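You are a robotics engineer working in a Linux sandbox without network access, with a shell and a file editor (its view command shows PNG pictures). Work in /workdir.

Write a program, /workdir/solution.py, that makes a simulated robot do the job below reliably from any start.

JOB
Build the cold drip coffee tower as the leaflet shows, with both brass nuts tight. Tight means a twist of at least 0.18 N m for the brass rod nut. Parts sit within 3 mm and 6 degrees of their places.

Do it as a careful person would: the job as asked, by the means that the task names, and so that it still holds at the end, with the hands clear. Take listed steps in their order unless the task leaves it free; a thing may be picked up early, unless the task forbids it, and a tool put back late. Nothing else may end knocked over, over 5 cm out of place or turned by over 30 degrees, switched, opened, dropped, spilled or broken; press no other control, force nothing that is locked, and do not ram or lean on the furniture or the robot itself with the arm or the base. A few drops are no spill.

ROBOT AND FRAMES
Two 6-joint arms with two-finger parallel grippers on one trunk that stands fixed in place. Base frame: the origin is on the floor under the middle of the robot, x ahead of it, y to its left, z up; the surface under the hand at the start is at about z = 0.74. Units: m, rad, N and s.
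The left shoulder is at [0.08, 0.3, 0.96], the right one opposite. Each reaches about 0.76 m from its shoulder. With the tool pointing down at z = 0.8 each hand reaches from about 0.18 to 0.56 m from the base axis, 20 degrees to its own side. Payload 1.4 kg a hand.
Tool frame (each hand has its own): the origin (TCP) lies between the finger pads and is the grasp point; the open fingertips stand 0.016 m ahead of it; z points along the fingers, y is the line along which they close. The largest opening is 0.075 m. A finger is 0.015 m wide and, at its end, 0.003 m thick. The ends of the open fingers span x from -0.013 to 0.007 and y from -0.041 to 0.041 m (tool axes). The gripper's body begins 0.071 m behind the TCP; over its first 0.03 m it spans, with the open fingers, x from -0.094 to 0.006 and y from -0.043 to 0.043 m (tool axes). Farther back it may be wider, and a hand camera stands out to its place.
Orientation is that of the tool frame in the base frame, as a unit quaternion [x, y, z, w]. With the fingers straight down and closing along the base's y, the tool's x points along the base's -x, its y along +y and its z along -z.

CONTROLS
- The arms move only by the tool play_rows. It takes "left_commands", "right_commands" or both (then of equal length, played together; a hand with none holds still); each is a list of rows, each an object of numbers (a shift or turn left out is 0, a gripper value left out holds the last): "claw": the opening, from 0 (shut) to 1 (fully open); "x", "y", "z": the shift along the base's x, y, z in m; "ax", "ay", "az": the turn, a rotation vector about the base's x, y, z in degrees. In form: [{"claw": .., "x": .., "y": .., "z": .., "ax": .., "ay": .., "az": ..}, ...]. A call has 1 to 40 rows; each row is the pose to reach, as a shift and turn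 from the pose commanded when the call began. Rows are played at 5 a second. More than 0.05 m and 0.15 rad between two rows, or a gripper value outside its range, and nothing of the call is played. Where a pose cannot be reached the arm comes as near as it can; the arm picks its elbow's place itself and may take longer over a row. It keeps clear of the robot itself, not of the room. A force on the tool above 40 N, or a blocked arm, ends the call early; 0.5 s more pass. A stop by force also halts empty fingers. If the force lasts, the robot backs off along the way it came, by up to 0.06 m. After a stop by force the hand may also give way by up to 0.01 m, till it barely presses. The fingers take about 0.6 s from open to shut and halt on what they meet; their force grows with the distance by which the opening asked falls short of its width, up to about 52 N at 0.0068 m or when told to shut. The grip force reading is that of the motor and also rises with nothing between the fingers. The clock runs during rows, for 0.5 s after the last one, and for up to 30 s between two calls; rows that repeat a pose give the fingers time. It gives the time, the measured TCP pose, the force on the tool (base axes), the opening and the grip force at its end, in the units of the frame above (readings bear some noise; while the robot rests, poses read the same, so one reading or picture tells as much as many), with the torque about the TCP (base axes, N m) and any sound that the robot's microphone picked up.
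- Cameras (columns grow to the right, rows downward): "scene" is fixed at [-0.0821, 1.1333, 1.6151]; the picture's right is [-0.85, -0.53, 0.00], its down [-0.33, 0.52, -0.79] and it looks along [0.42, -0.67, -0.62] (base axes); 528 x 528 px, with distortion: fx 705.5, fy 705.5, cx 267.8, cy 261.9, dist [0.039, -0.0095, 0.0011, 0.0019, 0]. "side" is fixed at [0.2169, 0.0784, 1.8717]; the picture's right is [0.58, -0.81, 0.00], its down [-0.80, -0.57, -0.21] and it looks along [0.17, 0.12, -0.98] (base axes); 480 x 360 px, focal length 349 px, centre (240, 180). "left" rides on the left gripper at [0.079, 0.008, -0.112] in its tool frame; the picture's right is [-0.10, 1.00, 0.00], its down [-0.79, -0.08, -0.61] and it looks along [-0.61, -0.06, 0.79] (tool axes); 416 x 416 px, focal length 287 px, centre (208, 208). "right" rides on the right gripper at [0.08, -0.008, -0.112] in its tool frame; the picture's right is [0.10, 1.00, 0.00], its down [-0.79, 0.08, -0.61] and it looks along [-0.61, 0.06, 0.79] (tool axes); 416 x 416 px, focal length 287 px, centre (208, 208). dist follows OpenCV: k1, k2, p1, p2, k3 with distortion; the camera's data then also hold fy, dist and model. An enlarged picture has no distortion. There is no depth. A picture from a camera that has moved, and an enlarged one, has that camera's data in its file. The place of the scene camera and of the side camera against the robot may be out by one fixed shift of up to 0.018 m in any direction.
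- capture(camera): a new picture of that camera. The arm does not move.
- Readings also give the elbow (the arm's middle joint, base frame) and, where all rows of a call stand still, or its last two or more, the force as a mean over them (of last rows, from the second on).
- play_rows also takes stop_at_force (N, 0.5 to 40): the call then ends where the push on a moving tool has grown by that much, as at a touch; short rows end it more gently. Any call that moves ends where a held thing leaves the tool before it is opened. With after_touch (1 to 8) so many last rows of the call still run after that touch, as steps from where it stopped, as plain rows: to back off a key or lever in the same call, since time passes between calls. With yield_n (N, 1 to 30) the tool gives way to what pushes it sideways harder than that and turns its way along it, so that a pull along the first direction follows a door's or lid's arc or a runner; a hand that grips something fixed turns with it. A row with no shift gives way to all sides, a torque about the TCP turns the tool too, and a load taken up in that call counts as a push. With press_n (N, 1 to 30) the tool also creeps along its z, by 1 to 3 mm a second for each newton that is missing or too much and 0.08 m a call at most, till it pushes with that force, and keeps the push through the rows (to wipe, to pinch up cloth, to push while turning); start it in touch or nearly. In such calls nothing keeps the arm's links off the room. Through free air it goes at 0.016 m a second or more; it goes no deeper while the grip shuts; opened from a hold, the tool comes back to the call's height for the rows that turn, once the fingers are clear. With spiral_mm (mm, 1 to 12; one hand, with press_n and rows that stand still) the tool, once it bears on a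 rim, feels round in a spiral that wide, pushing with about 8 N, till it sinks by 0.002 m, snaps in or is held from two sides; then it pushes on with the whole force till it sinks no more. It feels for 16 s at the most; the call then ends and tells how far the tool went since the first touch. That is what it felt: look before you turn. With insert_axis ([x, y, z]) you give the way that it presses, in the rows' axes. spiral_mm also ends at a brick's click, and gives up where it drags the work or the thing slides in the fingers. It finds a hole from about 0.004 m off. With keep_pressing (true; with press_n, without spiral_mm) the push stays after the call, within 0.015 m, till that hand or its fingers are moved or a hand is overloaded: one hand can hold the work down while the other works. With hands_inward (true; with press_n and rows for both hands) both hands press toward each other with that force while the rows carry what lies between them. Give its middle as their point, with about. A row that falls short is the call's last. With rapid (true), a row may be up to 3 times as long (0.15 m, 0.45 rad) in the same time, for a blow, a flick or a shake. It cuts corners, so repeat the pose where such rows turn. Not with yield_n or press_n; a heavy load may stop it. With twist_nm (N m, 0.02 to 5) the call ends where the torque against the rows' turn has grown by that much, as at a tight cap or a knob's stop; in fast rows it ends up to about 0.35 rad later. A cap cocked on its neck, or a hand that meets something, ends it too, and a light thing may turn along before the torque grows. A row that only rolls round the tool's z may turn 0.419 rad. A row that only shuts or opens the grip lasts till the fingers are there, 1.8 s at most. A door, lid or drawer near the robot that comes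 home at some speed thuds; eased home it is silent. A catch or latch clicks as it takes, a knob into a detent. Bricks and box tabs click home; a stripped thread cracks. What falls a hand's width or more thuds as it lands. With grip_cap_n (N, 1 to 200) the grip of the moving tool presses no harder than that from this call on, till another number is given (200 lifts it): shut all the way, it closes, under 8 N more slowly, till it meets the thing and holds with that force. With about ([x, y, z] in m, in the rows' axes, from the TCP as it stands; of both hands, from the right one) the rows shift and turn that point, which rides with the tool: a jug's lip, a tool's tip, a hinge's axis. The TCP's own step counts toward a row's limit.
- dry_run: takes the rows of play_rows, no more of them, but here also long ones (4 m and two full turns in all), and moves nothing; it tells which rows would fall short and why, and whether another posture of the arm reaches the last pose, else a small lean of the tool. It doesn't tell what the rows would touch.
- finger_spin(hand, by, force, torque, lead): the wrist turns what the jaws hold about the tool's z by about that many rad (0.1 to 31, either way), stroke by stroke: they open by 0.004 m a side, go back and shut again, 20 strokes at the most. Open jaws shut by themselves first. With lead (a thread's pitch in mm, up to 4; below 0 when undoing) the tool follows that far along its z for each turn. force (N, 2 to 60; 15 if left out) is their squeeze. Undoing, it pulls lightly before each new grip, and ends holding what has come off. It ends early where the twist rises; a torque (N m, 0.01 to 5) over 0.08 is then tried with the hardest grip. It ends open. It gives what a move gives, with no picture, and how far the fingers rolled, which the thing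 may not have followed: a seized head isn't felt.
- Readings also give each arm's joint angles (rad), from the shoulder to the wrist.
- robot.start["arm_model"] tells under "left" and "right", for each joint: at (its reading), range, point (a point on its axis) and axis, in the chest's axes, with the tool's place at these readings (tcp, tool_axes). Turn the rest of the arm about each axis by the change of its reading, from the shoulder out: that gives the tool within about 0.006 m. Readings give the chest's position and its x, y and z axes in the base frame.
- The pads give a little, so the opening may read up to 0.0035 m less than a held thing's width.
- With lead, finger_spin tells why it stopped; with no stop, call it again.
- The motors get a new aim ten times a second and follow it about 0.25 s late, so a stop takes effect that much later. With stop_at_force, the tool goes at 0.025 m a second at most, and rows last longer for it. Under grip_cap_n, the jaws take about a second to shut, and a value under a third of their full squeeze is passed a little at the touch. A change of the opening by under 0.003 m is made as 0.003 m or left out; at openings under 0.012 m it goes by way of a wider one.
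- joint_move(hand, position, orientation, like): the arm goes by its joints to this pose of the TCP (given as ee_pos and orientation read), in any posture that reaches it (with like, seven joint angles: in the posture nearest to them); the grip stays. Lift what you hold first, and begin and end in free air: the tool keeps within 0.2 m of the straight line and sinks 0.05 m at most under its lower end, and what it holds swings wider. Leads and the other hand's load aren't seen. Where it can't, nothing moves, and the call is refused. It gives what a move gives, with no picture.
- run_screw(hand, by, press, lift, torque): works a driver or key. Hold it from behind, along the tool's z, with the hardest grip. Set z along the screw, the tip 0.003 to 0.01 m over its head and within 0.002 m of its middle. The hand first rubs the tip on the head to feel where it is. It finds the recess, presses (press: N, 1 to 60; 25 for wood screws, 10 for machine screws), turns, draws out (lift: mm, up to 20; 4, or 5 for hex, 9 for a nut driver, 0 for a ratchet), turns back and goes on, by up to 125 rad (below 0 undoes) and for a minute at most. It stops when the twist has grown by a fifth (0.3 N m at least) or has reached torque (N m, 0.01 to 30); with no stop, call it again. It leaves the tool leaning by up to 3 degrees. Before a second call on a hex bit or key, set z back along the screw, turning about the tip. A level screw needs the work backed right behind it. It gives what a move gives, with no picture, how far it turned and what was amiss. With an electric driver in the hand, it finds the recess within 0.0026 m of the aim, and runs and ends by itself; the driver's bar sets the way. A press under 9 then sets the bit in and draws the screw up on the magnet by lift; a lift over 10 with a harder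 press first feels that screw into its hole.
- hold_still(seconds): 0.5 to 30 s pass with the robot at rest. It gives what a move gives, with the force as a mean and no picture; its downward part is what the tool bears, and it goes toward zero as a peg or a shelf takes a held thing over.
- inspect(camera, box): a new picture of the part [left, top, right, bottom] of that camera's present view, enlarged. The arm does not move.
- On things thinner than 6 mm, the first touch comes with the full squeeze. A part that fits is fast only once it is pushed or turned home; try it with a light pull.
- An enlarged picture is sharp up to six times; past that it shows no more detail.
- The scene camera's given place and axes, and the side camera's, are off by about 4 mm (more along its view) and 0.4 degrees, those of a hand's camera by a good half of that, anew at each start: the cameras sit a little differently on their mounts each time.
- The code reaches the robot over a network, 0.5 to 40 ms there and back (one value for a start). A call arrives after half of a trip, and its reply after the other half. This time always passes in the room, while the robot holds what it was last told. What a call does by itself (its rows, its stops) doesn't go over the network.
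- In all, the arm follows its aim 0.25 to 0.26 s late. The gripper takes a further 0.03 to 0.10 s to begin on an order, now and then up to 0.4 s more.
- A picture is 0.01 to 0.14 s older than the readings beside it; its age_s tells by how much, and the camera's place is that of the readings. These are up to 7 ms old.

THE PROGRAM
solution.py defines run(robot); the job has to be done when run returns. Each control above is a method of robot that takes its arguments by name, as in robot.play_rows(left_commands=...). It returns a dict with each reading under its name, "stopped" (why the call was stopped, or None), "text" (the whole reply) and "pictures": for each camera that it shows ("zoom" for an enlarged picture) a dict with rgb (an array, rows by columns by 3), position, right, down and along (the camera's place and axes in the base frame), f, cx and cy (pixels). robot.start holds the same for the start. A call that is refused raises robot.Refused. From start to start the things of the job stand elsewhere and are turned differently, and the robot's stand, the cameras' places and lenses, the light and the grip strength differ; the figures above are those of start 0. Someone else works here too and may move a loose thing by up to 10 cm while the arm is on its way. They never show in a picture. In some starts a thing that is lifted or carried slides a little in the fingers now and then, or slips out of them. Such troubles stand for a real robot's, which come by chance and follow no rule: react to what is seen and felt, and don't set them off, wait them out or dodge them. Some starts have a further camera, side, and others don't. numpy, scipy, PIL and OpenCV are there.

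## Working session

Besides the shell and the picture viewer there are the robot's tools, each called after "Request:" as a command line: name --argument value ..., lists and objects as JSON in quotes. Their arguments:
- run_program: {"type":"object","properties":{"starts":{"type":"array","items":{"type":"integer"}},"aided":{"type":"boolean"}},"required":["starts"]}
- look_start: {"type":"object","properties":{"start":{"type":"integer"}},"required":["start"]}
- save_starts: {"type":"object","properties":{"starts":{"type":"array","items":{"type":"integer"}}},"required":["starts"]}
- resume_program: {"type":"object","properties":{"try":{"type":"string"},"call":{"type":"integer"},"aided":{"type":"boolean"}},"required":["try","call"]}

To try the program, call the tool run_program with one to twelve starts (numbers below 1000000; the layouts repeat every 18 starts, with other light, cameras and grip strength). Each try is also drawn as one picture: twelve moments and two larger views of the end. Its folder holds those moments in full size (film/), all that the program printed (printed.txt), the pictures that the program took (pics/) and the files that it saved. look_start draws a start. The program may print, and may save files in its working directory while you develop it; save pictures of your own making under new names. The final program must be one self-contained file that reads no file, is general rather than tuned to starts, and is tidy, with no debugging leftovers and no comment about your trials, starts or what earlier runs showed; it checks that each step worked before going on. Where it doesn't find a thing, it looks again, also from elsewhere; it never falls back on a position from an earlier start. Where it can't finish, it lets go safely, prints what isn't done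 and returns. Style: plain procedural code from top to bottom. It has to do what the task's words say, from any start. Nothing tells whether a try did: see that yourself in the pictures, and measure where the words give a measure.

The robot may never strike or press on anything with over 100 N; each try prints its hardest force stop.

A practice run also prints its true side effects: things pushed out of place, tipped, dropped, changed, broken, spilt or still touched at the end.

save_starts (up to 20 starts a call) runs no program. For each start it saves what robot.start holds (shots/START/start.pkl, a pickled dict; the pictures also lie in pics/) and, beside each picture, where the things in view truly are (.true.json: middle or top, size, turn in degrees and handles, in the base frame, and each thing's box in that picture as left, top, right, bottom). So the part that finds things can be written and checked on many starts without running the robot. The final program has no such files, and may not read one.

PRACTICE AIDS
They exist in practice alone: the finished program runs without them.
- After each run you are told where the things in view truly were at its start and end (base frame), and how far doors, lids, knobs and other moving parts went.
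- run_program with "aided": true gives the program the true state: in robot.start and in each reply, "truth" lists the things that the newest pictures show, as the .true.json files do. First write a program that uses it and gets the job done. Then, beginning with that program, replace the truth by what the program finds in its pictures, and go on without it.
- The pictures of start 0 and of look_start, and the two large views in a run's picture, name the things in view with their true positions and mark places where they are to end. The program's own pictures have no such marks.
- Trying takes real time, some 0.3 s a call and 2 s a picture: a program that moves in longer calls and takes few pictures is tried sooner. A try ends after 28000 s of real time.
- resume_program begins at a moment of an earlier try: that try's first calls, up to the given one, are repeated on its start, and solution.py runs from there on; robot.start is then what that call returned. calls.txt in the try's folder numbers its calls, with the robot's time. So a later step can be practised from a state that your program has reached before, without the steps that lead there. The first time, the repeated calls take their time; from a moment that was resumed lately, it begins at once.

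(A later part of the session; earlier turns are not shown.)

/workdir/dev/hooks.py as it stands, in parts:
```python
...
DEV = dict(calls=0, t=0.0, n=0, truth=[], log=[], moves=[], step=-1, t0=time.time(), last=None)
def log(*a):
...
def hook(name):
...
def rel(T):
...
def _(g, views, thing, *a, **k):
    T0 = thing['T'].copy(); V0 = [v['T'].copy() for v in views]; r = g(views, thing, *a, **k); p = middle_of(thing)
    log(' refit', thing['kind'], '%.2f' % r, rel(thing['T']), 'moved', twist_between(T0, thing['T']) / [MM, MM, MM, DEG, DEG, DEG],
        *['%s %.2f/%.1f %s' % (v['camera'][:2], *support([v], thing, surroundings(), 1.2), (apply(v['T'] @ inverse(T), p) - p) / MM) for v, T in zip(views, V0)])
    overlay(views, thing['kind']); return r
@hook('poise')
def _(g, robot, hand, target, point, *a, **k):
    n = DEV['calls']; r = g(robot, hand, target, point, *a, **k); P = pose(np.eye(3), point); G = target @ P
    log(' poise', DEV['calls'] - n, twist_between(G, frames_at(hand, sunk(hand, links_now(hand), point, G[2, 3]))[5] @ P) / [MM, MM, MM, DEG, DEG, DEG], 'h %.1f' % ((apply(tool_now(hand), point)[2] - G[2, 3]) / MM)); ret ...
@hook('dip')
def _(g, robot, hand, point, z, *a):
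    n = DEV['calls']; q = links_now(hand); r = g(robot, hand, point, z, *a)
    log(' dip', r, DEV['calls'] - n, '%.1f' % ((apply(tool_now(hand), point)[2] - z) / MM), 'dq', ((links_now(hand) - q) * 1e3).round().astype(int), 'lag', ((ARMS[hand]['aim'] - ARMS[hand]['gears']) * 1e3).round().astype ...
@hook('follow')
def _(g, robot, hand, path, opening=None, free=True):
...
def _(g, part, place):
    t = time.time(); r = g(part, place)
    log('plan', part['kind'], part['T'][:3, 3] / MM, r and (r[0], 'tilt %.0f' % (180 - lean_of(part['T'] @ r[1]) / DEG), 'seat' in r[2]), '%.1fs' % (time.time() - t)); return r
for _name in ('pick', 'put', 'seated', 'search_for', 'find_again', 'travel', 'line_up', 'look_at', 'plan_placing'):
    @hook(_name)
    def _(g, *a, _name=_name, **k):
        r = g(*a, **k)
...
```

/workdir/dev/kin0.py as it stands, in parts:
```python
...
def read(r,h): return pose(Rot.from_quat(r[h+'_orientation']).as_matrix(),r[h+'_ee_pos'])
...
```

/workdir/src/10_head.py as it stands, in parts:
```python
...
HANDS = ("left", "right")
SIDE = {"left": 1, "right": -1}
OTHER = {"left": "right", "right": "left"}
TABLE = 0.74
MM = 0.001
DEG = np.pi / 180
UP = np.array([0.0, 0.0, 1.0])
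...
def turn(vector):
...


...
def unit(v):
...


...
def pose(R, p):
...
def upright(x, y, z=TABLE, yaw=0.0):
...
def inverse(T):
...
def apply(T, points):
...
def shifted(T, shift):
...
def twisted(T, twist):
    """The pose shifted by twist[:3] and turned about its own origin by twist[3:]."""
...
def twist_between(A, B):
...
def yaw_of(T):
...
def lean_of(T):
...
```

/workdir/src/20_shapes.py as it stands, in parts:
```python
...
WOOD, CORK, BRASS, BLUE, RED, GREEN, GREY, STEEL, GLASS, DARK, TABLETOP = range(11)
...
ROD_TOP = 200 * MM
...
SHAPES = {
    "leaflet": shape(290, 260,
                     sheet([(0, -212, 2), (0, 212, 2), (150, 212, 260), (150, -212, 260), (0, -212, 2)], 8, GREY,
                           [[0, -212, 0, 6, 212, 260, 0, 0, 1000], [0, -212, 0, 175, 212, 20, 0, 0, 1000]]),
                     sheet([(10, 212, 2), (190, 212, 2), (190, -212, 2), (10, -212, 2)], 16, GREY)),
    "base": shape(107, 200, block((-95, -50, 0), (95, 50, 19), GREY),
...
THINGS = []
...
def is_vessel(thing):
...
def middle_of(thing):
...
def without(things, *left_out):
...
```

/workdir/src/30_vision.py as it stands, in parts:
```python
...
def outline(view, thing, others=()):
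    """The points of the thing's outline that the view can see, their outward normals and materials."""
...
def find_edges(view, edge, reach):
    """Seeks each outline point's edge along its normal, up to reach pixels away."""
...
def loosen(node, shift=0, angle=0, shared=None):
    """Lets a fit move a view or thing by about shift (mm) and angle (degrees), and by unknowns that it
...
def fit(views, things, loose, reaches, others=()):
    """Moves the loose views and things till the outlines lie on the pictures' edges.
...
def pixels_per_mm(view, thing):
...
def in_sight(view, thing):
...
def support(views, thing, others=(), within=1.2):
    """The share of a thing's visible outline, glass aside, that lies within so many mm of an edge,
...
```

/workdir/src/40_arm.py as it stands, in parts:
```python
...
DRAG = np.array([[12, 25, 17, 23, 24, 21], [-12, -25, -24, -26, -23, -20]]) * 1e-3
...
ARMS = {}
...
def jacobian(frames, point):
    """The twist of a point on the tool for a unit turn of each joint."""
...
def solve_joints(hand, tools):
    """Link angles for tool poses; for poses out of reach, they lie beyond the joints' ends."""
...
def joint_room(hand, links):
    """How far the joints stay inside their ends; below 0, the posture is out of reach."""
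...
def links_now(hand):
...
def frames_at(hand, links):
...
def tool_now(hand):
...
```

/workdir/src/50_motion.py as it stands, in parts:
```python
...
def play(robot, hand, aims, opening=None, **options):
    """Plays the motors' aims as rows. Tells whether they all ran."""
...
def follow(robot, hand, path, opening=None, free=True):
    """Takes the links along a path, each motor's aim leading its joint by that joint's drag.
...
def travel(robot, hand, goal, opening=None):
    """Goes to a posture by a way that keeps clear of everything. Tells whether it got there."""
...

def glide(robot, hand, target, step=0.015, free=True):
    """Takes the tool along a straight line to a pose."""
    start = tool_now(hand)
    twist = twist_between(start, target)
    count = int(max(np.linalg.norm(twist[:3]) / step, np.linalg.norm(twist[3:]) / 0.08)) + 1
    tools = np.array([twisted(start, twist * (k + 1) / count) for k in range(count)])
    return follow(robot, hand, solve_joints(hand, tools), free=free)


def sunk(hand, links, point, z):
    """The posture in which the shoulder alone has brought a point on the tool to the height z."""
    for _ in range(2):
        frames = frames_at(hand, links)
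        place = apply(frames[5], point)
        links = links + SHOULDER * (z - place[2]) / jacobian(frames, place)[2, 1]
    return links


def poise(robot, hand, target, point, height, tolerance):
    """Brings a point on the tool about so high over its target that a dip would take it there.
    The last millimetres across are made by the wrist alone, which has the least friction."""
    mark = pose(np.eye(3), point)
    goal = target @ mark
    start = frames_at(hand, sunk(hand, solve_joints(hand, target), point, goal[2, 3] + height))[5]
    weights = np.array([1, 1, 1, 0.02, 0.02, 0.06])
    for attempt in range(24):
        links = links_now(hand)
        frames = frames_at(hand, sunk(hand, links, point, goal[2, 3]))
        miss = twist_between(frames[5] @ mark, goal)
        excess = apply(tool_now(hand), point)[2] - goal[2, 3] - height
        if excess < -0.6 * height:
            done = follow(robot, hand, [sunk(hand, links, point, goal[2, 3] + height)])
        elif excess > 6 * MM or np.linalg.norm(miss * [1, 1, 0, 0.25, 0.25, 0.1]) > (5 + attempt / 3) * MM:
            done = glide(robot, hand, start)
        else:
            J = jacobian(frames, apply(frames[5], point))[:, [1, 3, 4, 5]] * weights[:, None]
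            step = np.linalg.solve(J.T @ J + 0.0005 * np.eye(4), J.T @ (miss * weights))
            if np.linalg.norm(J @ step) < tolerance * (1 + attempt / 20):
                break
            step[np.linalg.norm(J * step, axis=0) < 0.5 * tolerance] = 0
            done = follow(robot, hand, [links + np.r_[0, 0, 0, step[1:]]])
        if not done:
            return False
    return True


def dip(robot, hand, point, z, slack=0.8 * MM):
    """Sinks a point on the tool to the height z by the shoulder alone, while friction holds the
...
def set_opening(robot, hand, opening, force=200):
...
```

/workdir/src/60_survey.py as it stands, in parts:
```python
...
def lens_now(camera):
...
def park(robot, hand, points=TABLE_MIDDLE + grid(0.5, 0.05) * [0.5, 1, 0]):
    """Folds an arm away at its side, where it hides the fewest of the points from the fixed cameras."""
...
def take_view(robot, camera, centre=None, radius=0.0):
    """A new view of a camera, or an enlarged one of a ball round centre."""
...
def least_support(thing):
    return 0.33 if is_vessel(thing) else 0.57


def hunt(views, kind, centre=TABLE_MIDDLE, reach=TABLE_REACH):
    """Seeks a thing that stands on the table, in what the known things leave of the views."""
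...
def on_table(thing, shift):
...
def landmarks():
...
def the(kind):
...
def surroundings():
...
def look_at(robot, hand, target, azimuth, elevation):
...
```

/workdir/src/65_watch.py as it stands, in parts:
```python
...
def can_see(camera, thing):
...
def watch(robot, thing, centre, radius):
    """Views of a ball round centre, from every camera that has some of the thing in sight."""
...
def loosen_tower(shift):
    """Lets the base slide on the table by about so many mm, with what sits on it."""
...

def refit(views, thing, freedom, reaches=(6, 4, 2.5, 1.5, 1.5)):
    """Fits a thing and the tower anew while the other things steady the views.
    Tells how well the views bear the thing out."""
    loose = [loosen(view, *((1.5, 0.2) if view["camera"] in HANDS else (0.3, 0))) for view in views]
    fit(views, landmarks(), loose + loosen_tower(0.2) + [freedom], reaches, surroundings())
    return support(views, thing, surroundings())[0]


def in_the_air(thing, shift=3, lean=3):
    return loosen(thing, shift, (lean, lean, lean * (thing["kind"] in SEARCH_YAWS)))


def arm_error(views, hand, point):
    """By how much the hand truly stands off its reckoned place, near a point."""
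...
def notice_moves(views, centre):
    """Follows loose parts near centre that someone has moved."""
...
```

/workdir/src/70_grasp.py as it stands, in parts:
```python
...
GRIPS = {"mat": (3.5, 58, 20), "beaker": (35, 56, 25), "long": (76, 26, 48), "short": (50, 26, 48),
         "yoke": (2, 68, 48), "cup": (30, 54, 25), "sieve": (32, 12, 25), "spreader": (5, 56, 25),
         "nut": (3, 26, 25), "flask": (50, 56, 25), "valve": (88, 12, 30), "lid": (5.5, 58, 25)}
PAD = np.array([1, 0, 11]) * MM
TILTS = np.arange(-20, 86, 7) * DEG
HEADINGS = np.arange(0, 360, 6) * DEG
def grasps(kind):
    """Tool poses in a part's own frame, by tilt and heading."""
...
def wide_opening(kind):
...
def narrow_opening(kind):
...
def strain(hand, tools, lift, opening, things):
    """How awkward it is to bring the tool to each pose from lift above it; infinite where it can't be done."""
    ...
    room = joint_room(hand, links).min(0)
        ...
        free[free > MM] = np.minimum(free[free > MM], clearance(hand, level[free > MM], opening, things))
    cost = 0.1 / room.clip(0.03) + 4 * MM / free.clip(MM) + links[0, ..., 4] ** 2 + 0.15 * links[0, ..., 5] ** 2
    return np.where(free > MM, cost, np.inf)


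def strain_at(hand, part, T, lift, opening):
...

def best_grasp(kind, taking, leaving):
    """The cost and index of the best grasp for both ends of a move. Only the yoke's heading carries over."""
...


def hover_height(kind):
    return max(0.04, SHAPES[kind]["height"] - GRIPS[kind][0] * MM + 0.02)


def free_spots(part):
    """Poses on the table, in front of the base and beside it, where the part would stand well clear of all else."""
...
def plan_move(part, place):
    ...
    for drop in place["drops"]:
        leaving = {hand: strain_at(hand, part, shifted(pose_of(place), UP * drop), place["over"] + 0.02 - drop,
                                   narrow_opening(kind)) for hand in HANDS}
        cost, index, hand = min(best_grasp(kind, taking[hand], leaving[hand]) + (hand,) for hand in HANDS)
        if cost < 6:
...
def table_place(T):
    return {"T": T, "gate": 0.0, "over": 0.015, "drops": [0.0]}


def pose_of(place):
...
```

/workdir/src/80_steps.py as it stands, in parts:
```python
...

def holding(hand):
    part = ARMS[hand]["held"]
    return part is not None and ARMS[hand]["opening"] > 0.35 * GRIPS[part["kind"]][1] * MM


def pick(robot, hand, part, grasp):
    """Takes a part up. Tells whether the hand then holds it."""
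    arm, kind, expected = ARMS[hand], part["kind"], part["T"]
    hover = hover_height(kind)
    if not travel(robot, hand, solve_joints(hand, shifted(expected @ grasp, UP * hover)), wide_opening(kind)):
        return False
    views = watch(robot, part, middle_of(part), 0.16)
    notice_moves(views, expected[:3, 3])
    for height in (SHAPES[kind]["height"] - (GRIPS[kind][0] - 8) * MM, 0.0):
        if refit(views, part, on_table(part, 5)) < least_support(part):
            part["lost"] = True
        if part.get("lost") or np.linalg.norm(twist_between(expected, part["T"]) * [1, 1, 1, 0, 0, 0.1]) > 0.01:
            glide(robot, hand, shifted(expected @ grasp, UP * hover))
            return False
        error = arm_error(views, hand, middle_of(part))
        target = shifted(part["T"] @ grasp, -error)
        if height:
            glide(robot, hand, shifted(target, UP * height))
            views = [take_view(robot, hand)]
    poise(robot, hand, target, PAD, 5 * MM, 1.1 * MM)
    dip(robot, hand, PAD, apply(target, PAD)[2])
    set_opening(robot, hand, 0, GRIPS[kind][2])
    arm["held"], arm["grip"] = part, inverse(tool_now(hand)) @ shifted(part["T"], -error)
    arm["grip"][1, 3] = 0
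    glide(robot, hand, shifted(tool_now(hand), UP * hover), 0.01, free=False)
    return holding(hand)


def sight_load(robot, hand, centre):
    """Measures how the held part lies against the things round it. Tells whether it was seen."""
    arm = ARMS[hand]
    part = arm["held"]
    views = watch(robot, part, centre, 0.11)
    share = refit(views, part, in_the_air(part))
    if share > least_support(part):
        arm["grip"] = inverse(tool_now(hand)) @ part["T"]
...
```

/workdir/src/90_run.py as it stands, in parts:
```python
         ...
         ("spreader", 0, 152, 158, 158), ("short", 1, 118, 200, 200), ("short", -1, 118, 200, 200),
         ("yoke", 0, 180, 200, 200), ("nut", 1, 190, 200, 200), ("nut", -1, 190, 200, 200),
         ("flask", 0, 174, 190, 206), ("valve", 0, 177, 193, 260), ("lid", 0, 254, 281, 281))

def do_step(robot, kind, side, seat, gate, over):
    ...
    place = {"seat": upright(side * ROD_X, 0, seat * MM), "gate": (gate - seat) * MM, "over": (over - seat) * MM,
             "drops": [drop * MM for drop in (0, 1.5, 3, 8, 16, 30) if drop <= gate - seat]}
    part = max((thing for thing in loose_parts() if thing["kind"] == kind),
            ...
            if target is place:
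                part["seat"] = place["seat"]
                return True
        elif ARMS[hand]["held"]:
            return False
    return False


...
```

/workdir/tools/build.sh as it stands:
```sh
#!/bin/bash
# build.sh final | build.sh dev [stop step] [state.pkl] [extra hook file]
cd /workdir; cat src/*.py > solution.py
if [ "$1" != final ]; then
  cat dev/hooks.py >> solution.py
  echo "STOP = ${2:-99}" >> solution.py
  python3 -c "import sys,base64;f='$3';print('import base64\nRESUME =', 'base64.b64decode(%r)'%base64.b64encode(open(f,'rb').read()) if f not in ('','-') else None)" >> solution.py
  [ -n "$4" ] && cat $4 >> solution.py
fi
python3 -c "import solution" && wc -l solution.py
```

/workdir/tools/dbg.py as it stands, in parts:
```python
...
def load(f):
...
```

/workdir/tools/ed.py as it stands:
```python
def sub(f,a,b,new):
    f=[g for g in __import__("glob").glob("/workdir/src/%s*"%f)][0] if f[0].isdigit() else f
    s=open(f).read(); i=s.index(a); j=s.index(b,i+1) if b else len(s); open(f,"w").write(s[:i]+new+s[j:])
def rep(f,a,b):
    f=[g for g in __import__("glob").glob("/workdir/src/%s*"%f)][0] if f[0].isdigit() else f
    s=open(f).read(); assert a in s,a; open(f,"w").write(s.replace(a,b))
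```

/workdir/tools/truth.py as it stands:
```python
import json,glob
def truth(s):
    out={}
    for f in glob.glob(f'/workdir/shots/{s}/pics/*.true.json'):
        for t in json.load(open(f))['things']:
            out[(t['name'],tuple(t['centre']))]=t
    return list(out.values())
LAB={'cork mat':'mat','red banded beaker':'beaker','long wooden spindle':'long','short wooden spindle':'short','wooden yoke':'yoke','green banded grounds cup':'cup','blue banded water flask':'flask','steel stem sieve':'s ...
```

View /tmp/m.png

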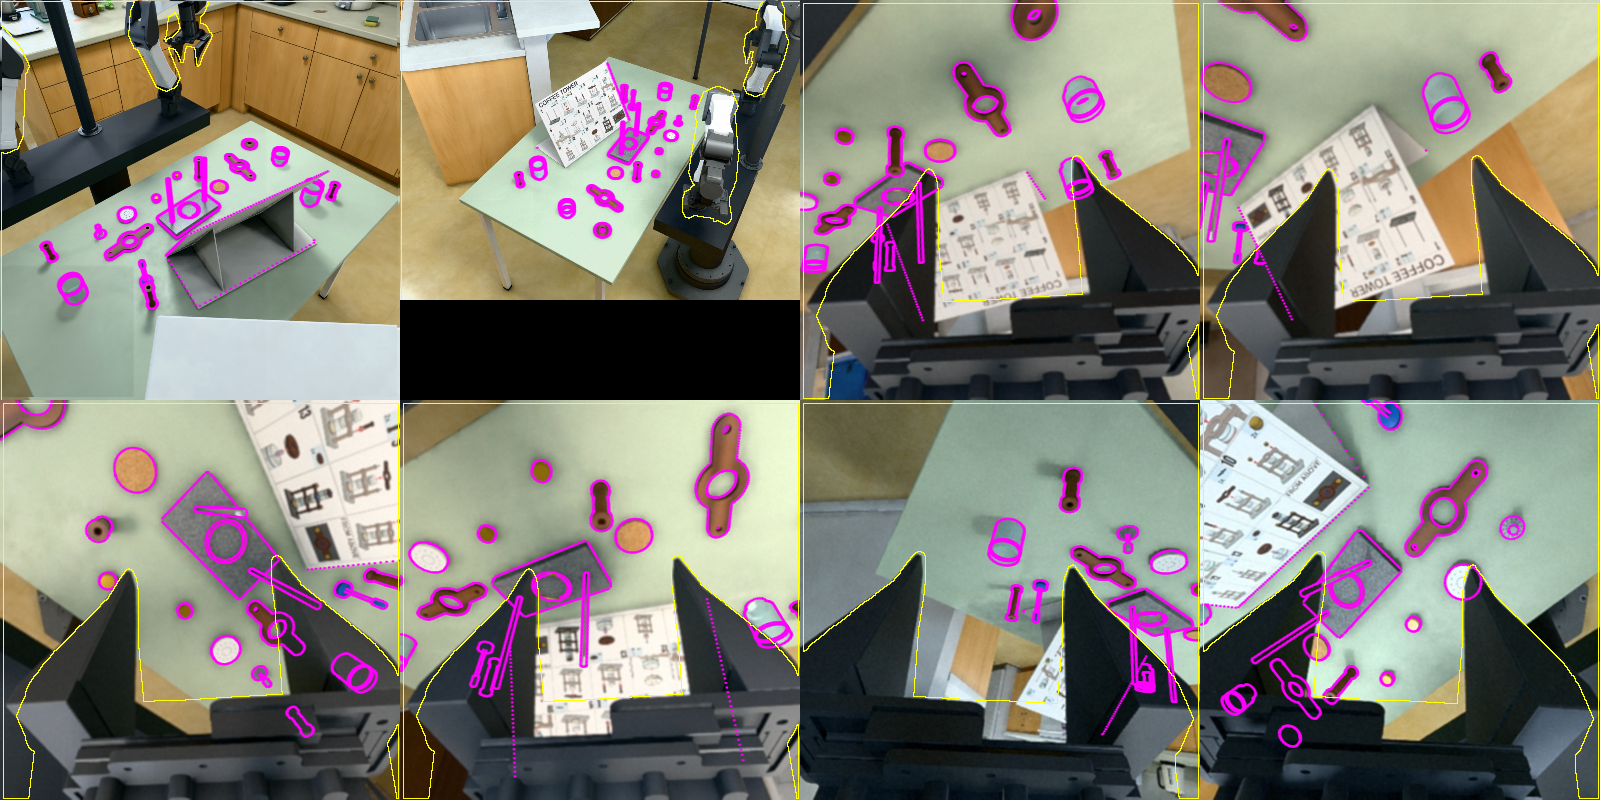

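```bash
cd /workdir && python3 - <<'EOF'
exec(open('/workdir/tools/ed.py').read())
rep('20','[[0, -212, 0, 6, 212, 260, 0, 0, 1000], [0, -212, 0, 175, 212, 20, 0, 0, 1000]]','[[0, -208, 6, 1, 208, 256, 0, 0, 1000], [20, -205, 0, 175, 205, 6, 0, 0, 1000]]')
EOF
cat > /tmp/a.py <<'EOF'
exec(open('/workdir/tools/dbg.py').read())
for r in ('011_start10','011_start2','011_start9','011_start12','010_start4','010_start13'):
    V,D=load('runs/%s/v*_survey.pkl'%r); b=the('base'); S={}
    THINGS[:]=landmarks(); L=hunt(V,'leaflet'); THINGS.append(L)
    for v in V:
        if in_sight(v,b):
            e=outline(v,b,surroundings()); k=pixels_per_mm(v,b); tol=max(1.2,1.2*k)
            for m in (GREY,BRASS,STEEL):
                x=find_edges(v,[p[e[2]==m] for p in e],int(2*tol))
                if x: S[m]=S.get(m,0)+min(k,1.5)**2*np.array([(abs(x['offset'])<tol).sum(),x['asked']])
    print(r,{m:(round(s[0]/s[1],2).item(),int(s[1])) for m,s in S.items()},np.round(support(V,L,surroundings(),5),2),(L['T'][:2,3]-b['T'][:2,3]),round(yaw_of(L['T'])/DEG))
EOF
python3 /tmp/a.py
```

```text
011_start10 {6: (0.59, 1245), 2: (0.33, 847), 7: (0.9, 1830)} [0.87 8.5 ] [0.13 0.05] -12
011_start2 {6: (0.66, 1318), 2: (0.72, 828), 7: (0.91, 2253)} [0.84 8.06] [0.22 0.06] -2
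011_start9 {6: (0.6, 1482), 2: (0.6, 1087), 7: (0.92, 2378)} [0.8  8.33] [ 0.21 -0.09] 1
011_start12 {6: (0.59, 1442), 2: (0.67, 1095), 7: (0.92, 2281)} [0.9 8.1] [ 0.21 -0.02] -1
010_start4 {6: (0.33, 1376), 2: (0.19, 993), 7: (0.58, 2097)} [0.81 8.5 ] [ 0.22 -0.03] 0
010_start13 {6: (0.6, 1471), 2: (0.57, 887), 7: (0.91, 2460)} [0.88 7.76] [0.19 0.08] -3
```

```bash
cd /workdir && cat > /tmp/e.py <<'EOF'
exec(open('/workdir/tools/ed.py').read())
rep('60','return 0.33 if is_vessel(thing) else 0.57','return 0.33 if is_vessel(thing) else 0.5 if thing["kind"] == "base" else 0.57')
sub('50','def glide','def sunk','''def glide(robot, hand, target, step=0.015, free=True):
    """Takes the tool along a straight line to a pose, or as far as the joints reach."""
    start = tool_now(hand)
    twist = twist_between(start, target)
    count = int(max(np.linalg.norm(twist[:3]) / step, np.linalg.norm(twist[3:]) / 0.08)) + 1
    path = solve_joints(hand, np.array([twisted(start, twist * (k + 1) / count) for k in range(count)]))
    reached = np.minimum.accumulate(joint_room(hand, path)) > min(0, joint_room(hand, links_now(hand))) - 0.02
    return reached[0] and follow(robot, hand, path[reached], free=free) and reached[-1]


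''')
sub('50','def poise','def dip','''def course(hand, mark, goal):
    """The arm's frames after a dip to the goal's height, and by what twist a mark on the tool would miss the goal."""
    frames = frames_at(hand, sunk(hand, links_now(hand), mark[:3, 3], goal[2, 3]))
    return frames, twist_between(frames[5] @ mark, goal)


def poise(robot, hand, mark, goal, height, tolerance):
    """Brings a mark on the tool about so high over its goal that a dip would take it there.
    The last millimetres across are made by the wrist alone, which has the least friction."""
    point = mark[:3, 3]
    start = frames_at(hand, sunk(hand, solve_joints(hand, goal @ inverse(mark)), point, goal[2, 3] + height))[5]
    weights = np.array([1, 1, 1, 0.02, 0.02, 0.06])
    for attempt in range(20):
        links = links_now(hand)
        frames, miss = course(hand, mark, goal)
        excess = apply(tool_now(hand), point)[2] - goal[2, 3] - height
        distance = np.linalg.norm(miss * [1, 1, 0, 0.25, 0.25, 0.1])
        if excess < -0.6 * height and distance < 0.02:
            done = follow(robot, hand, [sunk(hand, links, point, goal[2, 3] + height)], free=excess > -height)
        elif excess > 6 * MM or distance > (5 + attempt / 3) * MM:
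            done = glide(robot, hand, start)
        else:
            J = jacobian(frames, apply(frames[5], point))[:, [1, 3, 4, 5]] * weights[:, None]
            step = np.linalg.solve(J.T @ J + 0.0005 * np.eye(4), J.T @ (miss * weights))
            if np.linalg.norm(J @ step) < tolerance * (1 + attempt / 12):
                return True
            step[np.linalg.norm(J * step, axis=0) < 0.5 * tolerance] = 0
            done = follow(robot, hand, [links + np.r_[0, 0, 0, step[1:]]])
        if not done:
            break
    return False


''')
sub('65','def refit','def in_the_air','''def refit(views, thing, freedom, slide=0.2):
    """Fits a thing anew, and the tower, which may have slid by some mm, while the other things
    steady the views. Tells from how many sides the thing is then plainly seen: 0, 1 or 2."""
    loose = [loosen(view, *((1.5, 0.2) if view["camera"] in HANDS else (0.3, 0))) for view in views]
    fit(views, landmarks(), loose + loosen_tower(slide) + [freedom], (6, 4, 2.5, 1.5, 1.5), surroundings())
    sights = []
    for view in views:
        share, visible = support([view], thing, surroundings())
        if share > least_support(thing) + 0.05 and visible * min(1, pixels_per_mm(view, thing)) > 0.13:
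            sights.append(unit(middle_of(thing) - view["T"][:3, 3]))
    if any(np.linalg.norm(np.cross(a, b)) > 0.4 for a in sights for b in sights):
        return 2
    return int(support(views, thing, surroundings())[0] > least_support(thing))


''')
sub('70','def best_grasp','def hover_height','''def over_stroke(costs, angle):
    """For each heading, the worst cost along a clockwise turn by this angle."""
    return np.max([np.roll(costs, k, -1) for k in range(round(angle / HEADINGS[1]) + 1)], 0)


def best_grasp(kind, taking, leaving):
    """The cost and index of the best grasp for both ends of a move. Only the yoke's heading carries over."""
    if kind == "yoke":
        total = taking + np.minimum(leaving, np.roll(leaving, len(HEADINGS) // 2, 1))
    else:
        total = taking + leaving.min(1, keepdims=True)
    return total.min(), np.unravel_index(total.argmin(), total.shape)


''')
rep('70','''        leaving = {hand: strain_at(hand, part, shifted(pose_of(place), UP * drop), place["over"] + 0.02 - drop,
                                   narrow_opening(kind)) for hand in HANDS}
''','''        end, lift = shifted(pose_of(place), UP * drop), place["over"] + 0.02 - drop
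        leaving = {hand: over_stroke(strain_at(hand, part, end, lift, narrow_opening(kind)), place["turn"]) for hand in HANDS}
''')
rep('70','''    cost = 0.1 / room.clip(0.03) + 4 * MM / free.clip(MM) + links[0, ..., 4] ** 2 + 0.15 * links[0, ..., 5] ** 2
''','''    stretch = (0.95 - links[..., 2].min(0)).clip(0)
    cost = 0.1 / room.clip(0.03) + 4 * MM / free.clip(MM) + 10 * stretch ** 2 + links[0, ..., 4:] ** 2 @ [1, 0.15]
''')
rep('70','''"over": 0.015, "drops": [0.0]}''','''"over": 0.015, "drops": [0.0], "turn": 0.0, "leeway": 6 * MM}''')
sub('80','def holding',None,'''def holding(hand):
    """Tells whether the hand still has its part; if not, that part counts as lost."""
    arm = ARMS[hand]
    if arm["held"] and arm["opening"] < 0.35 * GRIPS[arm["held"]["kind"]][1] * MM:
        arm["held"]["lost"], arm["held"] = True, None
    return arm["held"] is not None


def pick(robot, hand, part, grasp):
    """Takes a part up. Tells whether the hand then holds it."""
    arm, kind, expected = ARMS[hand], part["kind"], part["T"]
    hover, pad = hover_height(kind), pose(np.eye(3), PAD)
    if not travel(robot, hand, solve_joints(hand, shifted(expected @ grasp, UP * hover)), wide_opening(kind)):
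        return False
    views = watch(robot, part, middle_of(part), 0.16)
    notice_moves(views, expected[:3, 3])
    for height in (SHAPES[kind]["height"] - (GRIPS[kind][0] - 8) * MM, 0.0):
        if not refit(views, part, on_table(part, 5)):
            part["lost"] = True
        if part.get("lost") or np.linalg.norm(twist_between(expected, part["T"]) * [1, 1, 1, 0, 0, 0.1]) > 0.01:
            glide(robot, hand, shifted(expected @ grasp, UP * hover))
            return False
        error = arm_error(views, hand, middle_of(part))
        target = shifted(part["T"] @ grasp, -error)
        if height:
            glide(robot, hand, shifted(target, UP * height))
            views = [take_view(robot, hand)]
    if poise(robot, hand, pad, target @ pad, 5 * MM, 1.1 * MM):
        dip(robot, hand, PAD, apply(target, PAD)[2])
        if tool_now(hand)[2, 3] < target[2, 3] + 3 * MM:
            set_opening(robot, hand, 0, GRIPS[kind][2])
            arm["held"], arm["grip"] = part, inverse(tool_now(hand)) @ shifted(part["T"], -error)
            arm["grip"][1, 3] = 0
    glide(robot, hand, shifted(tool_now(hand), UP * hover), 0.01, free=False)
    return holding(hand)


def sight_load(robot, hand, centre, slide=0.2):
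    """Measures how the held part lies against the things round centre. Tells from how many sides it was seen."""
    arm = ARMS[hand]
    part = arm["held"]
    sides = refit(watch(robot, part, centre, 0.11), part, in_the_air(part), slide)
    if sides:
        arm["grip"] = inverse(tool_now(hand)) @ part["T"]
    part["T"] = tool_now(hand) @ arm["grip"]
    return sides


def bring_observer(robot, hand, centre, attempt):
    """Has the idle hand's camera look at centre from the working hand's side."""
    sight = centre - lens_now(hand)["T"][:3, 3]
    aside, elevation = ((75, 25), (45, 20), (110, 35))[attempt % 3]
    look_at(robot, OTHER[hand], centre, np.arctan2(sight[1], sight[0]) + SIDE[hand] * aside * DEG, elevation * DEG)


def plan_placing(hand, place):
    """The easiest of the turns that the held part may have at its place, and how far over that it is let go."""
    part = ARMS[hand]["held"]
    turns = np.array([upright(0, 0, 0, yaw) for yaw in ((0, np.pi) if part["kind"] == "yoke" else HEADINGS)])
    for drop in place["drops"]:
        costs = strain(hand, shifted(pose_of(place) @ turns, UP * drop) @ inverse(ARMS[hand]["grip"]),
                       place["over"] + 0.015 - drop, narrow_opening(part["kind"]), without(THINGS, part))
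        costs = over_stroke(costs, place["turn"])
        if np.isfinite(costs.min()):
            return turns[costs.argmin()], drop
    return None, 0.0


def line_up(robot, hand, place, attempt):
    """Brings the held part just over the mouth of its fit, till it is seen to be on course.
    Later attempts aim a little aside. Returns the part's goal and drop, or None."""
    arm = ARMS[hand]
    part = arm["held"]
    turned, drop = plan_placing(hand, place)
    if turned is None:
        return None
    aside = 1.5 * MM * (attempt > 1) * turn(UP * 2.4 * attempt)[0]
    above = shifted(pose_of(place) @ turned, UP * (place["over"] + 0.02)) @ inverse(arm["grip"])
    if not (travel(robot, hand, solve_joints(hand, above)) and holding(hand)):
        return None
    centre = pose_of(place)[:3, 3] + UP * place["over"]
    vantages = [0, 1, 2] if "seat" in place else []
    if vantages and not can_see(OTHER[hand], part):
        bring_observer(robot, hand, centre, vantages.pop(0))
    for look in range(7):
        sides = sight_load(robot, hand, centre, 1.0 if attempt and not look else 0.2)
        while sides < 2 and vantages:
            bring_observer(robot, hand, centre, vantages.pop(0))
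            sides = sight_load(robot, hand, centre)
        goal = shifted(pose_of(place) @ turned, aside)
        over, mouth = (shifted(goal, UP * place[level]) for level in ("over", "gate"))
        miss = course(hand, arm["grip"], over)[1] * [1, 1, 0, 0.012, 0.012, 0.06 * (part["kind"] == "yoke")]
        if sides and look and np.linalg.norm(miss) < place["leeway"] * (0.9 + look / 8):
            ready = place["gate"] == place["over"] or poise(robot, hand, arm["grip"], mouth, 6 * MM, place["leeway"] / 2)
            return (goal, drop) if ready and holding(hand) else None
        if not (sides and poise(robot, hand, arm["grip"], over, 7 * MM, place["leeway"] / 2) and holding(hand)):
            break
    return None


def lower(robot, hand, goal, gate, drop):
    """Lowers the held part through the mouth of its fit, to the height drop over its goal."""
    part, grip = ARMS[hand]["held"], ARMS[hand]["grip"]
    foot, floor = grip[:3, 3], goal[2, 3] + drop
    if gate - drop > 7 * MM and not dip(robot, hand, foot, goal[2, 3] + gate - 7 * MM, 2.5 * MM):
        return False
    while part["T"][2, 3] > floor + 12 * MM:
        z = max(part["T"][2, 3] - 0.03, floor + 5 * MM)
        glide(robot, hand, shifted(goal, UP * (z - goal[2, 3])) @ inverse(grip), 0.006, free=False)
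        if part["T"][2, 3] > z + 7 * MM or not holding(hand):
            return False
    dip(robot, hand, foot, floor, MM)
    return holding(hand) and part["T"][2, 3] < floor + 2.5 * MM


def ease_off(robot, hand, opening):
    """Takes the strain out of the arm, and opens the hand."""
    play(robot, hand, [ARMS[hand]["gears"]])
    set_opening(robot, hand, opening)


def put(robot, hand, place):
    """Sets the held part into a place, lets go and draws the hand up. Tells whether it got that far."""
    arm = ARMS[hand]
    kind = arm["held"]["kind"]
    for attempt in range(5):
        goal, drop = line_up(robot, hand, place, attempt) or (None, 0.0)
        if goal is not None and lower(robot, hand, goal, place["gate"], drop):
            if not place["turn"] or start_thread(robot, hand, place):
                arm["held"] = None
                ease_off(robot, hand, narrow_opening(kind))
                lift = min(place["over"] - drop, TABLE + ROD_TOP + 0.03 - tool_now(hand)[2, 3])
                glide(robot, hand, shifted(tool_now(hand), UP * max(hover_height(kind), lift)), 0.012)
                return True
        if not holding(hand):
            break
        rise = pose_of(place)[2, 3] + place["over"] + 0.015 - arm["held"]["T"][2, 3]
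        if rise > 0 and np.linalg.norm((pose_of(place) - arm["held"]["T"])[:2, 3]) < 0.02:
            glide(robot, hand, shifted(tool_now(hand), UP * rise), 0.01, free=False)
        if not holding(hand):
            break
    return False


def set_down(robot, hand):
    """Stands the held part on a free spot of the table."""
    part = ARMS[hand]["held"]
    handy = ARMS[hand]["mount"][:2, 3] + [0.3, 0]
    for T in sorted(free_spots(part), key=lambda T: np.linalg.norm(T[:2, 3] - handy))[:30]:
        if holding(hand) and plan_placing(hand, table_place(T))[0] is not None:
            put(robot, hand, table_place(T))


def seated(robot, part, place):
    """Looks at a part that has been let go. Tells whether it sits in its place."""
    part["T"] = upright(*pose_of(place)[:3, 3], yaw_of(part["T"]))
    if not refit(watch(robot, part, middle_of(part), 0.11), part, in_the_air(part), 0.6):
        part["lost"] = True
        return False
    return np.linalg.norm(middle_of(part) - middle_of(dict(part, T=pose_of(place)))) < 3 * MM and lean_of(part["T"]) < 5 * DEG


''')
open('/workdir/src/85_nuts.py','w').write('''# ---------------------------------------------------------------- the nuts

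PITCH = 1.25 * MM
NUT_HOME = 190 * MM
FIRST_TURN = 48 * DEG
ROLL_STIFFNESS = 6.0
TIGHT = 0.3


def swivel(robot, hand, axis, tool, start, end, free=False):
    """Swings a tool pose round an upright axis, from one angle to another.
    Returns the twist that the hand then exerts, reckoned from how far the roll joint lags."""
    angles = np.linspace(start, end, int(abs(end - start) / 0.1) + 2)[1:]
    path = solve_joints(hand, np.array([upright(*axis, 0, a) @ upright(*-axis, 0) @ tool for a in angles]))
    if not free:
        ARMS[hand]["drag"] = DRAG.copy()
    follow(robot, hand, path, free=free)
    return (path[-1] - links_now(hand))[5] * ROLL_STIFFNESS / -tool[2, 2]


def start_thread(robot, hand, place):
    """Gives the held nut its first turn, if it is seen to sit on the rod's tip."""
    nut = ARMS[hand]["held"]
    if not sight_load(robot, hand, middle_of(nut)) or np.linalg.norm((nut["T"] - pose_of(place))[:3, 3]) > 2 * MM:
        return False
    swivel(robot, hand, nut["T"][:2, 3], shifted(tool_now(hand), -1.5 * MM * UP), 0, -place["turn"])
    return True


def plan_strokes(nut):
    """The hand, first grasp and angle of the longest clockwise stroke that can be made with ease."""
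    costs = {hand: strain_at(hand, nut, nut["T"], 0.025, wide_opening("nut")) + TILTS[:, None] ** 2 for hand in HANDS}
    plans = []
    for hand in HANDS:
        for angle in np.array([120, 96, 72, 48, 30]) * DEG:
            total = over_stroke(costs[hand], angle) + 3 / angle
            plans.append((total.min(), hand, grasps("nut").reshape(-1, 4, 4)[total.argmin()], angle))
    cost, *plan = min(plans, key=lambda plan: plan[0])
    return plan if np.isfinite(cost) else None


def tighten(robot, nut):
    """Runs a nut down its rod with a light grip, and then draws it tight. Tells whether it took the twist."""
    plan = plan_strokes(nut)
    if plan is None:
        return False
    hand, grasp, angle = plan
    opening, pad = wide_opening("nut"), pose(np.eye(3), PAD)
    park(robot, OTHER[hand], middle_of(nut)[None])
    if not travel(robot, hand, solve_joints(hand, shifted(nut["T"] @ grasp, UP * 0.025)), opening):
        return False
    snug = tight = False
    for stroke in range(int(9 * 2 * np.pi / angle)):
        if stroke % 4 == 0 or snug:
            views = watch(robot, nut, middle_of(nut), 0.11)
            refit(views, nut, loosen(nut, 0.5), 0.6)
            error = arm_error(views, hand, middle_of(nut))
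        aim = shifted(pose_of(nut), -error)
        axis, tool = aim[:2, 3], aim @ grasp
        for _ in range(3):
            if np.linalg.norm(twist_between(tool_now(hand) @ pad, tool @ pad)[:3]) > 2.5 * MM:
                glide(robot, hand, tool)
        set_opening(robot, hand, 0, 48 if snug else 8)
        if ARMS[hand]["opening"] < 0.015:
            break
        turned = 0.0
        while turned < angle - 0.01 and not tight:
            step = 2 * DEG if snug else angle
            twist = swivel(robot, hand, axis, tool, -turned, -turned - step)
            turned += step
            tight = snug and twist > TIGHT
        snug = twist > 0.16
        nut["seat"] = upright(*nut["seat"][:2, 3], max(NUT_HOME, nut["seat"][2, 3] - PITCH * turned / (2 * np.pi)))
        ease_off(robot, hand, opening)
        if tight:
            break
        swivel(robot, hand, axis, tool, -turned, 0, free=True)
    set_opening(robot, hand, opening)
    glide(robot, hand, shifted(tool_now(hand), UP * 0.025))
    return tight


''')
rep('90','("nut", 1, 190, 200, 200), ("nut", -1, 190, 200, 200)','("nut", 1, 197.5, 200, 200), ("nut", -1, 197.5, 200, 200)')
rep('90','("flask", 0, 174, 190, 206)','("flask", 0, 174, 190, 190)')
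rep('90','''if drop <= gate - seat]}''','''if drop <= gate - seat],
             "turn": FIRST_TURN * (kind == "nut"), "leeway": MM}''')
rep('90','''                part["seat"] = place["seat"]
                return True
        elif ARMS[hand]["held"]:
            return False
''','''                part["seat"], part["T"] = place["seat"], pose_of(place)
                return kind != "nut" or tighten(robot, part)
        elif holding(hand):
            set_down(robot, hand)
            if holding(hand):
                return False
''')
H='/workdir/dev/hooks.py'
sub(H,"@hook('poise')","@hook('dip')",'''@hook('poise')
def _(g, robot, hand, mark, goal, *a, **k):
    n = DEV['calls']; r = g(robot, hand, mark, goal, *a, **k)
    log(' poise', r, DEV['calls'] - n, -course(hand, mark, goal)[1] / [MM, MM, MM, DEG, DEG, DEG], 'h %.1f' % (((tool_now(hand) @ mark)[2, 3] - goal[2, 3]) / MM), 'el %.2f' % links_now(hand)[2]); return r
@hook('swivel')
def _(g, robot, hand, axis, tool, a, b, free=False):
    r = g(robot, hand, axis, tool, a, b, free); m = DEV['moves'][-1]
    log(' swivel', 'back' if free else '%.0f' % (b / DEG), '%.2f' % r, ((m['path'][-1] - m['q1']) * 1e3).round().astype(int), DEV['last'][hand + '_torque'][2]); return r
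''')
rep(H,"'%.2f' % r, rel(thing['T'])","r, rel(thing['T'])")
rep(H,"for _name in ('pick',","for _name in ('tighten', 'start_thread', 'set_down', 'bring_observer', 'pick',")
rep(H,"'%.1fs' % (time.time() - t)); return r","""'%.1fs' % (time.time() - t)); return r
@hook('plan_strokes')
def _(g, nut):
    r = g(nut); log('strokes', r and (r[0], 'tilt %.0f' % (180 - lean_of(r[1]) / DEG), round(r[2] / DEG))); return r""")
EOF
python3 /tmp/e.py; cat > dev/x_nut.py <<'EOF'
TIGHT = 0.9
@hook('swivel')
def _(g, robot, hand, axis, tool, a, b, free=False):
    r = g(robot, hand, axis, tool, a, b, free)
    if abs(a - b) < .1 or r > .12:
        robot.capture(camera=hand); c = np.r_[axis, .94]; ts = sorted(DEV['truth'], key=lambda t: np.linalg.norm(t['centre'] - c))
        log('  NUT', *[(t['centre'], t['tilt'], t['yaw']) for n in ('nut', 'yoke') for t in [t for t in ts if n in t['name']][:1]])
        DEV['n'] += 1
        if DEV['n'] > 28: raise SystemExit
    return r
EOF
tools/build.sh dev 12 runs/010_start3/state11.pkl dev/x_nut.py
```

```text
1963 solution.py
```

Request:
resume_program --try "010_start3" --call 635 --aided true

```text
start 3: the program ran to its end; ended at 1328 s after 282 calls; force stops 0; side effects: ct nut1 is still touched; picture: runs/015_start3/film.png
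truly, at the start (base frame, m): cork mat middle [0.624, 0.123, 0.744], turned -88.0 degrees; red banded beaker middle [0.555, -0.117, 0.772], turned 150.0 degrees; long wooden spindle middle [0.454, 0.241, 0.784], turned -79.0 degrees; short wooden spindle middle [0.401, 0.461, 0.771], turned 68.0 degrees; wooden yoke middle [0.509, 0.368, 0.745], turned -74.0 degrees; long wooden spindle middle [0.697, -0.167, 0.784], turned 13.0 degrees; short wooden spindle middle [0.411, -0.2, 0.771], turned -1.0 degrees; wooden yoke middle [0.33, -0.095, 0.745], turned -101.0 degrees; green banded grounds cup middle [0.342, 0.372, 0.768], turned -73.0 degrees; blue banded water flask middle [0.393, 0.165, 0.783], turned -7.0 degrees; steel stem sieve middle [0.596, 0.0, 0.761], turned -147.0 degrees; white drip spreader middle [0.489, -0.314, 0.747], turned 163.0 degrees; blue drip valve middle [0.601, -0.234, 0.792], turned 171.0 degrees; wooden flask lid middle [0.618, 0.261, 0.747], turned -86.0 degrees; brass rod nut middle [0.629, 0.361, 0.748], turned 172.0 degrees; brass rod nut middle [0.413, 0.103, 0.748], turned 173.0 degrees
truly, at the end (base frame, m): cork mat middle [0.503, 0.11, 0.764], turned -83.0 degrees; red banded beaker middle [0.506, 0.116, 0.801], turned 142.0 degrees; long wooden spindle middle [0.506, 0.18, 0.804], turned -83.0 degrees; short wooden spindle middle [0.506, 0.179, 0.889], turned 29.0 degrees; wooden yoke middle [0.502, 0.11, 0.925], turned -93.0 degrees; long wooden spindle middle [0.499, 0.04, 0.804], turned 34.0 degrees; short wooden spindle middle [0.498, 0.04, 0.889], turned 24.0 degrees; wooden yoke middle [0.502, 0.11, 0.853], turned -93.0 degrees; green banded grounds cup middle [0.503, 0.111, 0.87], turned -137.0 degrees; blue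 banded water flask middle [0.393, 0.165, 0.783], turned -7.0 degrees; steel stem sieve middle [0.502, 0.111, 0.867], turned -173.0 degrees; white drip spreader middle [0.502, 0.111, 0.899], turned -146.0 degrees; blue drip valve middle [0.601, -0.234, 0.792], turned 171.0 degrees; wooden flask lid middle [0.618, 0.261, 0.747], turned -86.0 degrees; brass rod nut middle [0.506, 0.18, 0.938], turned 152.0 degrees; brass rod nut middle [0.413, 0.103, 0.748], turned 173.0 degrees
step 11  917  1328 end real 1938
```

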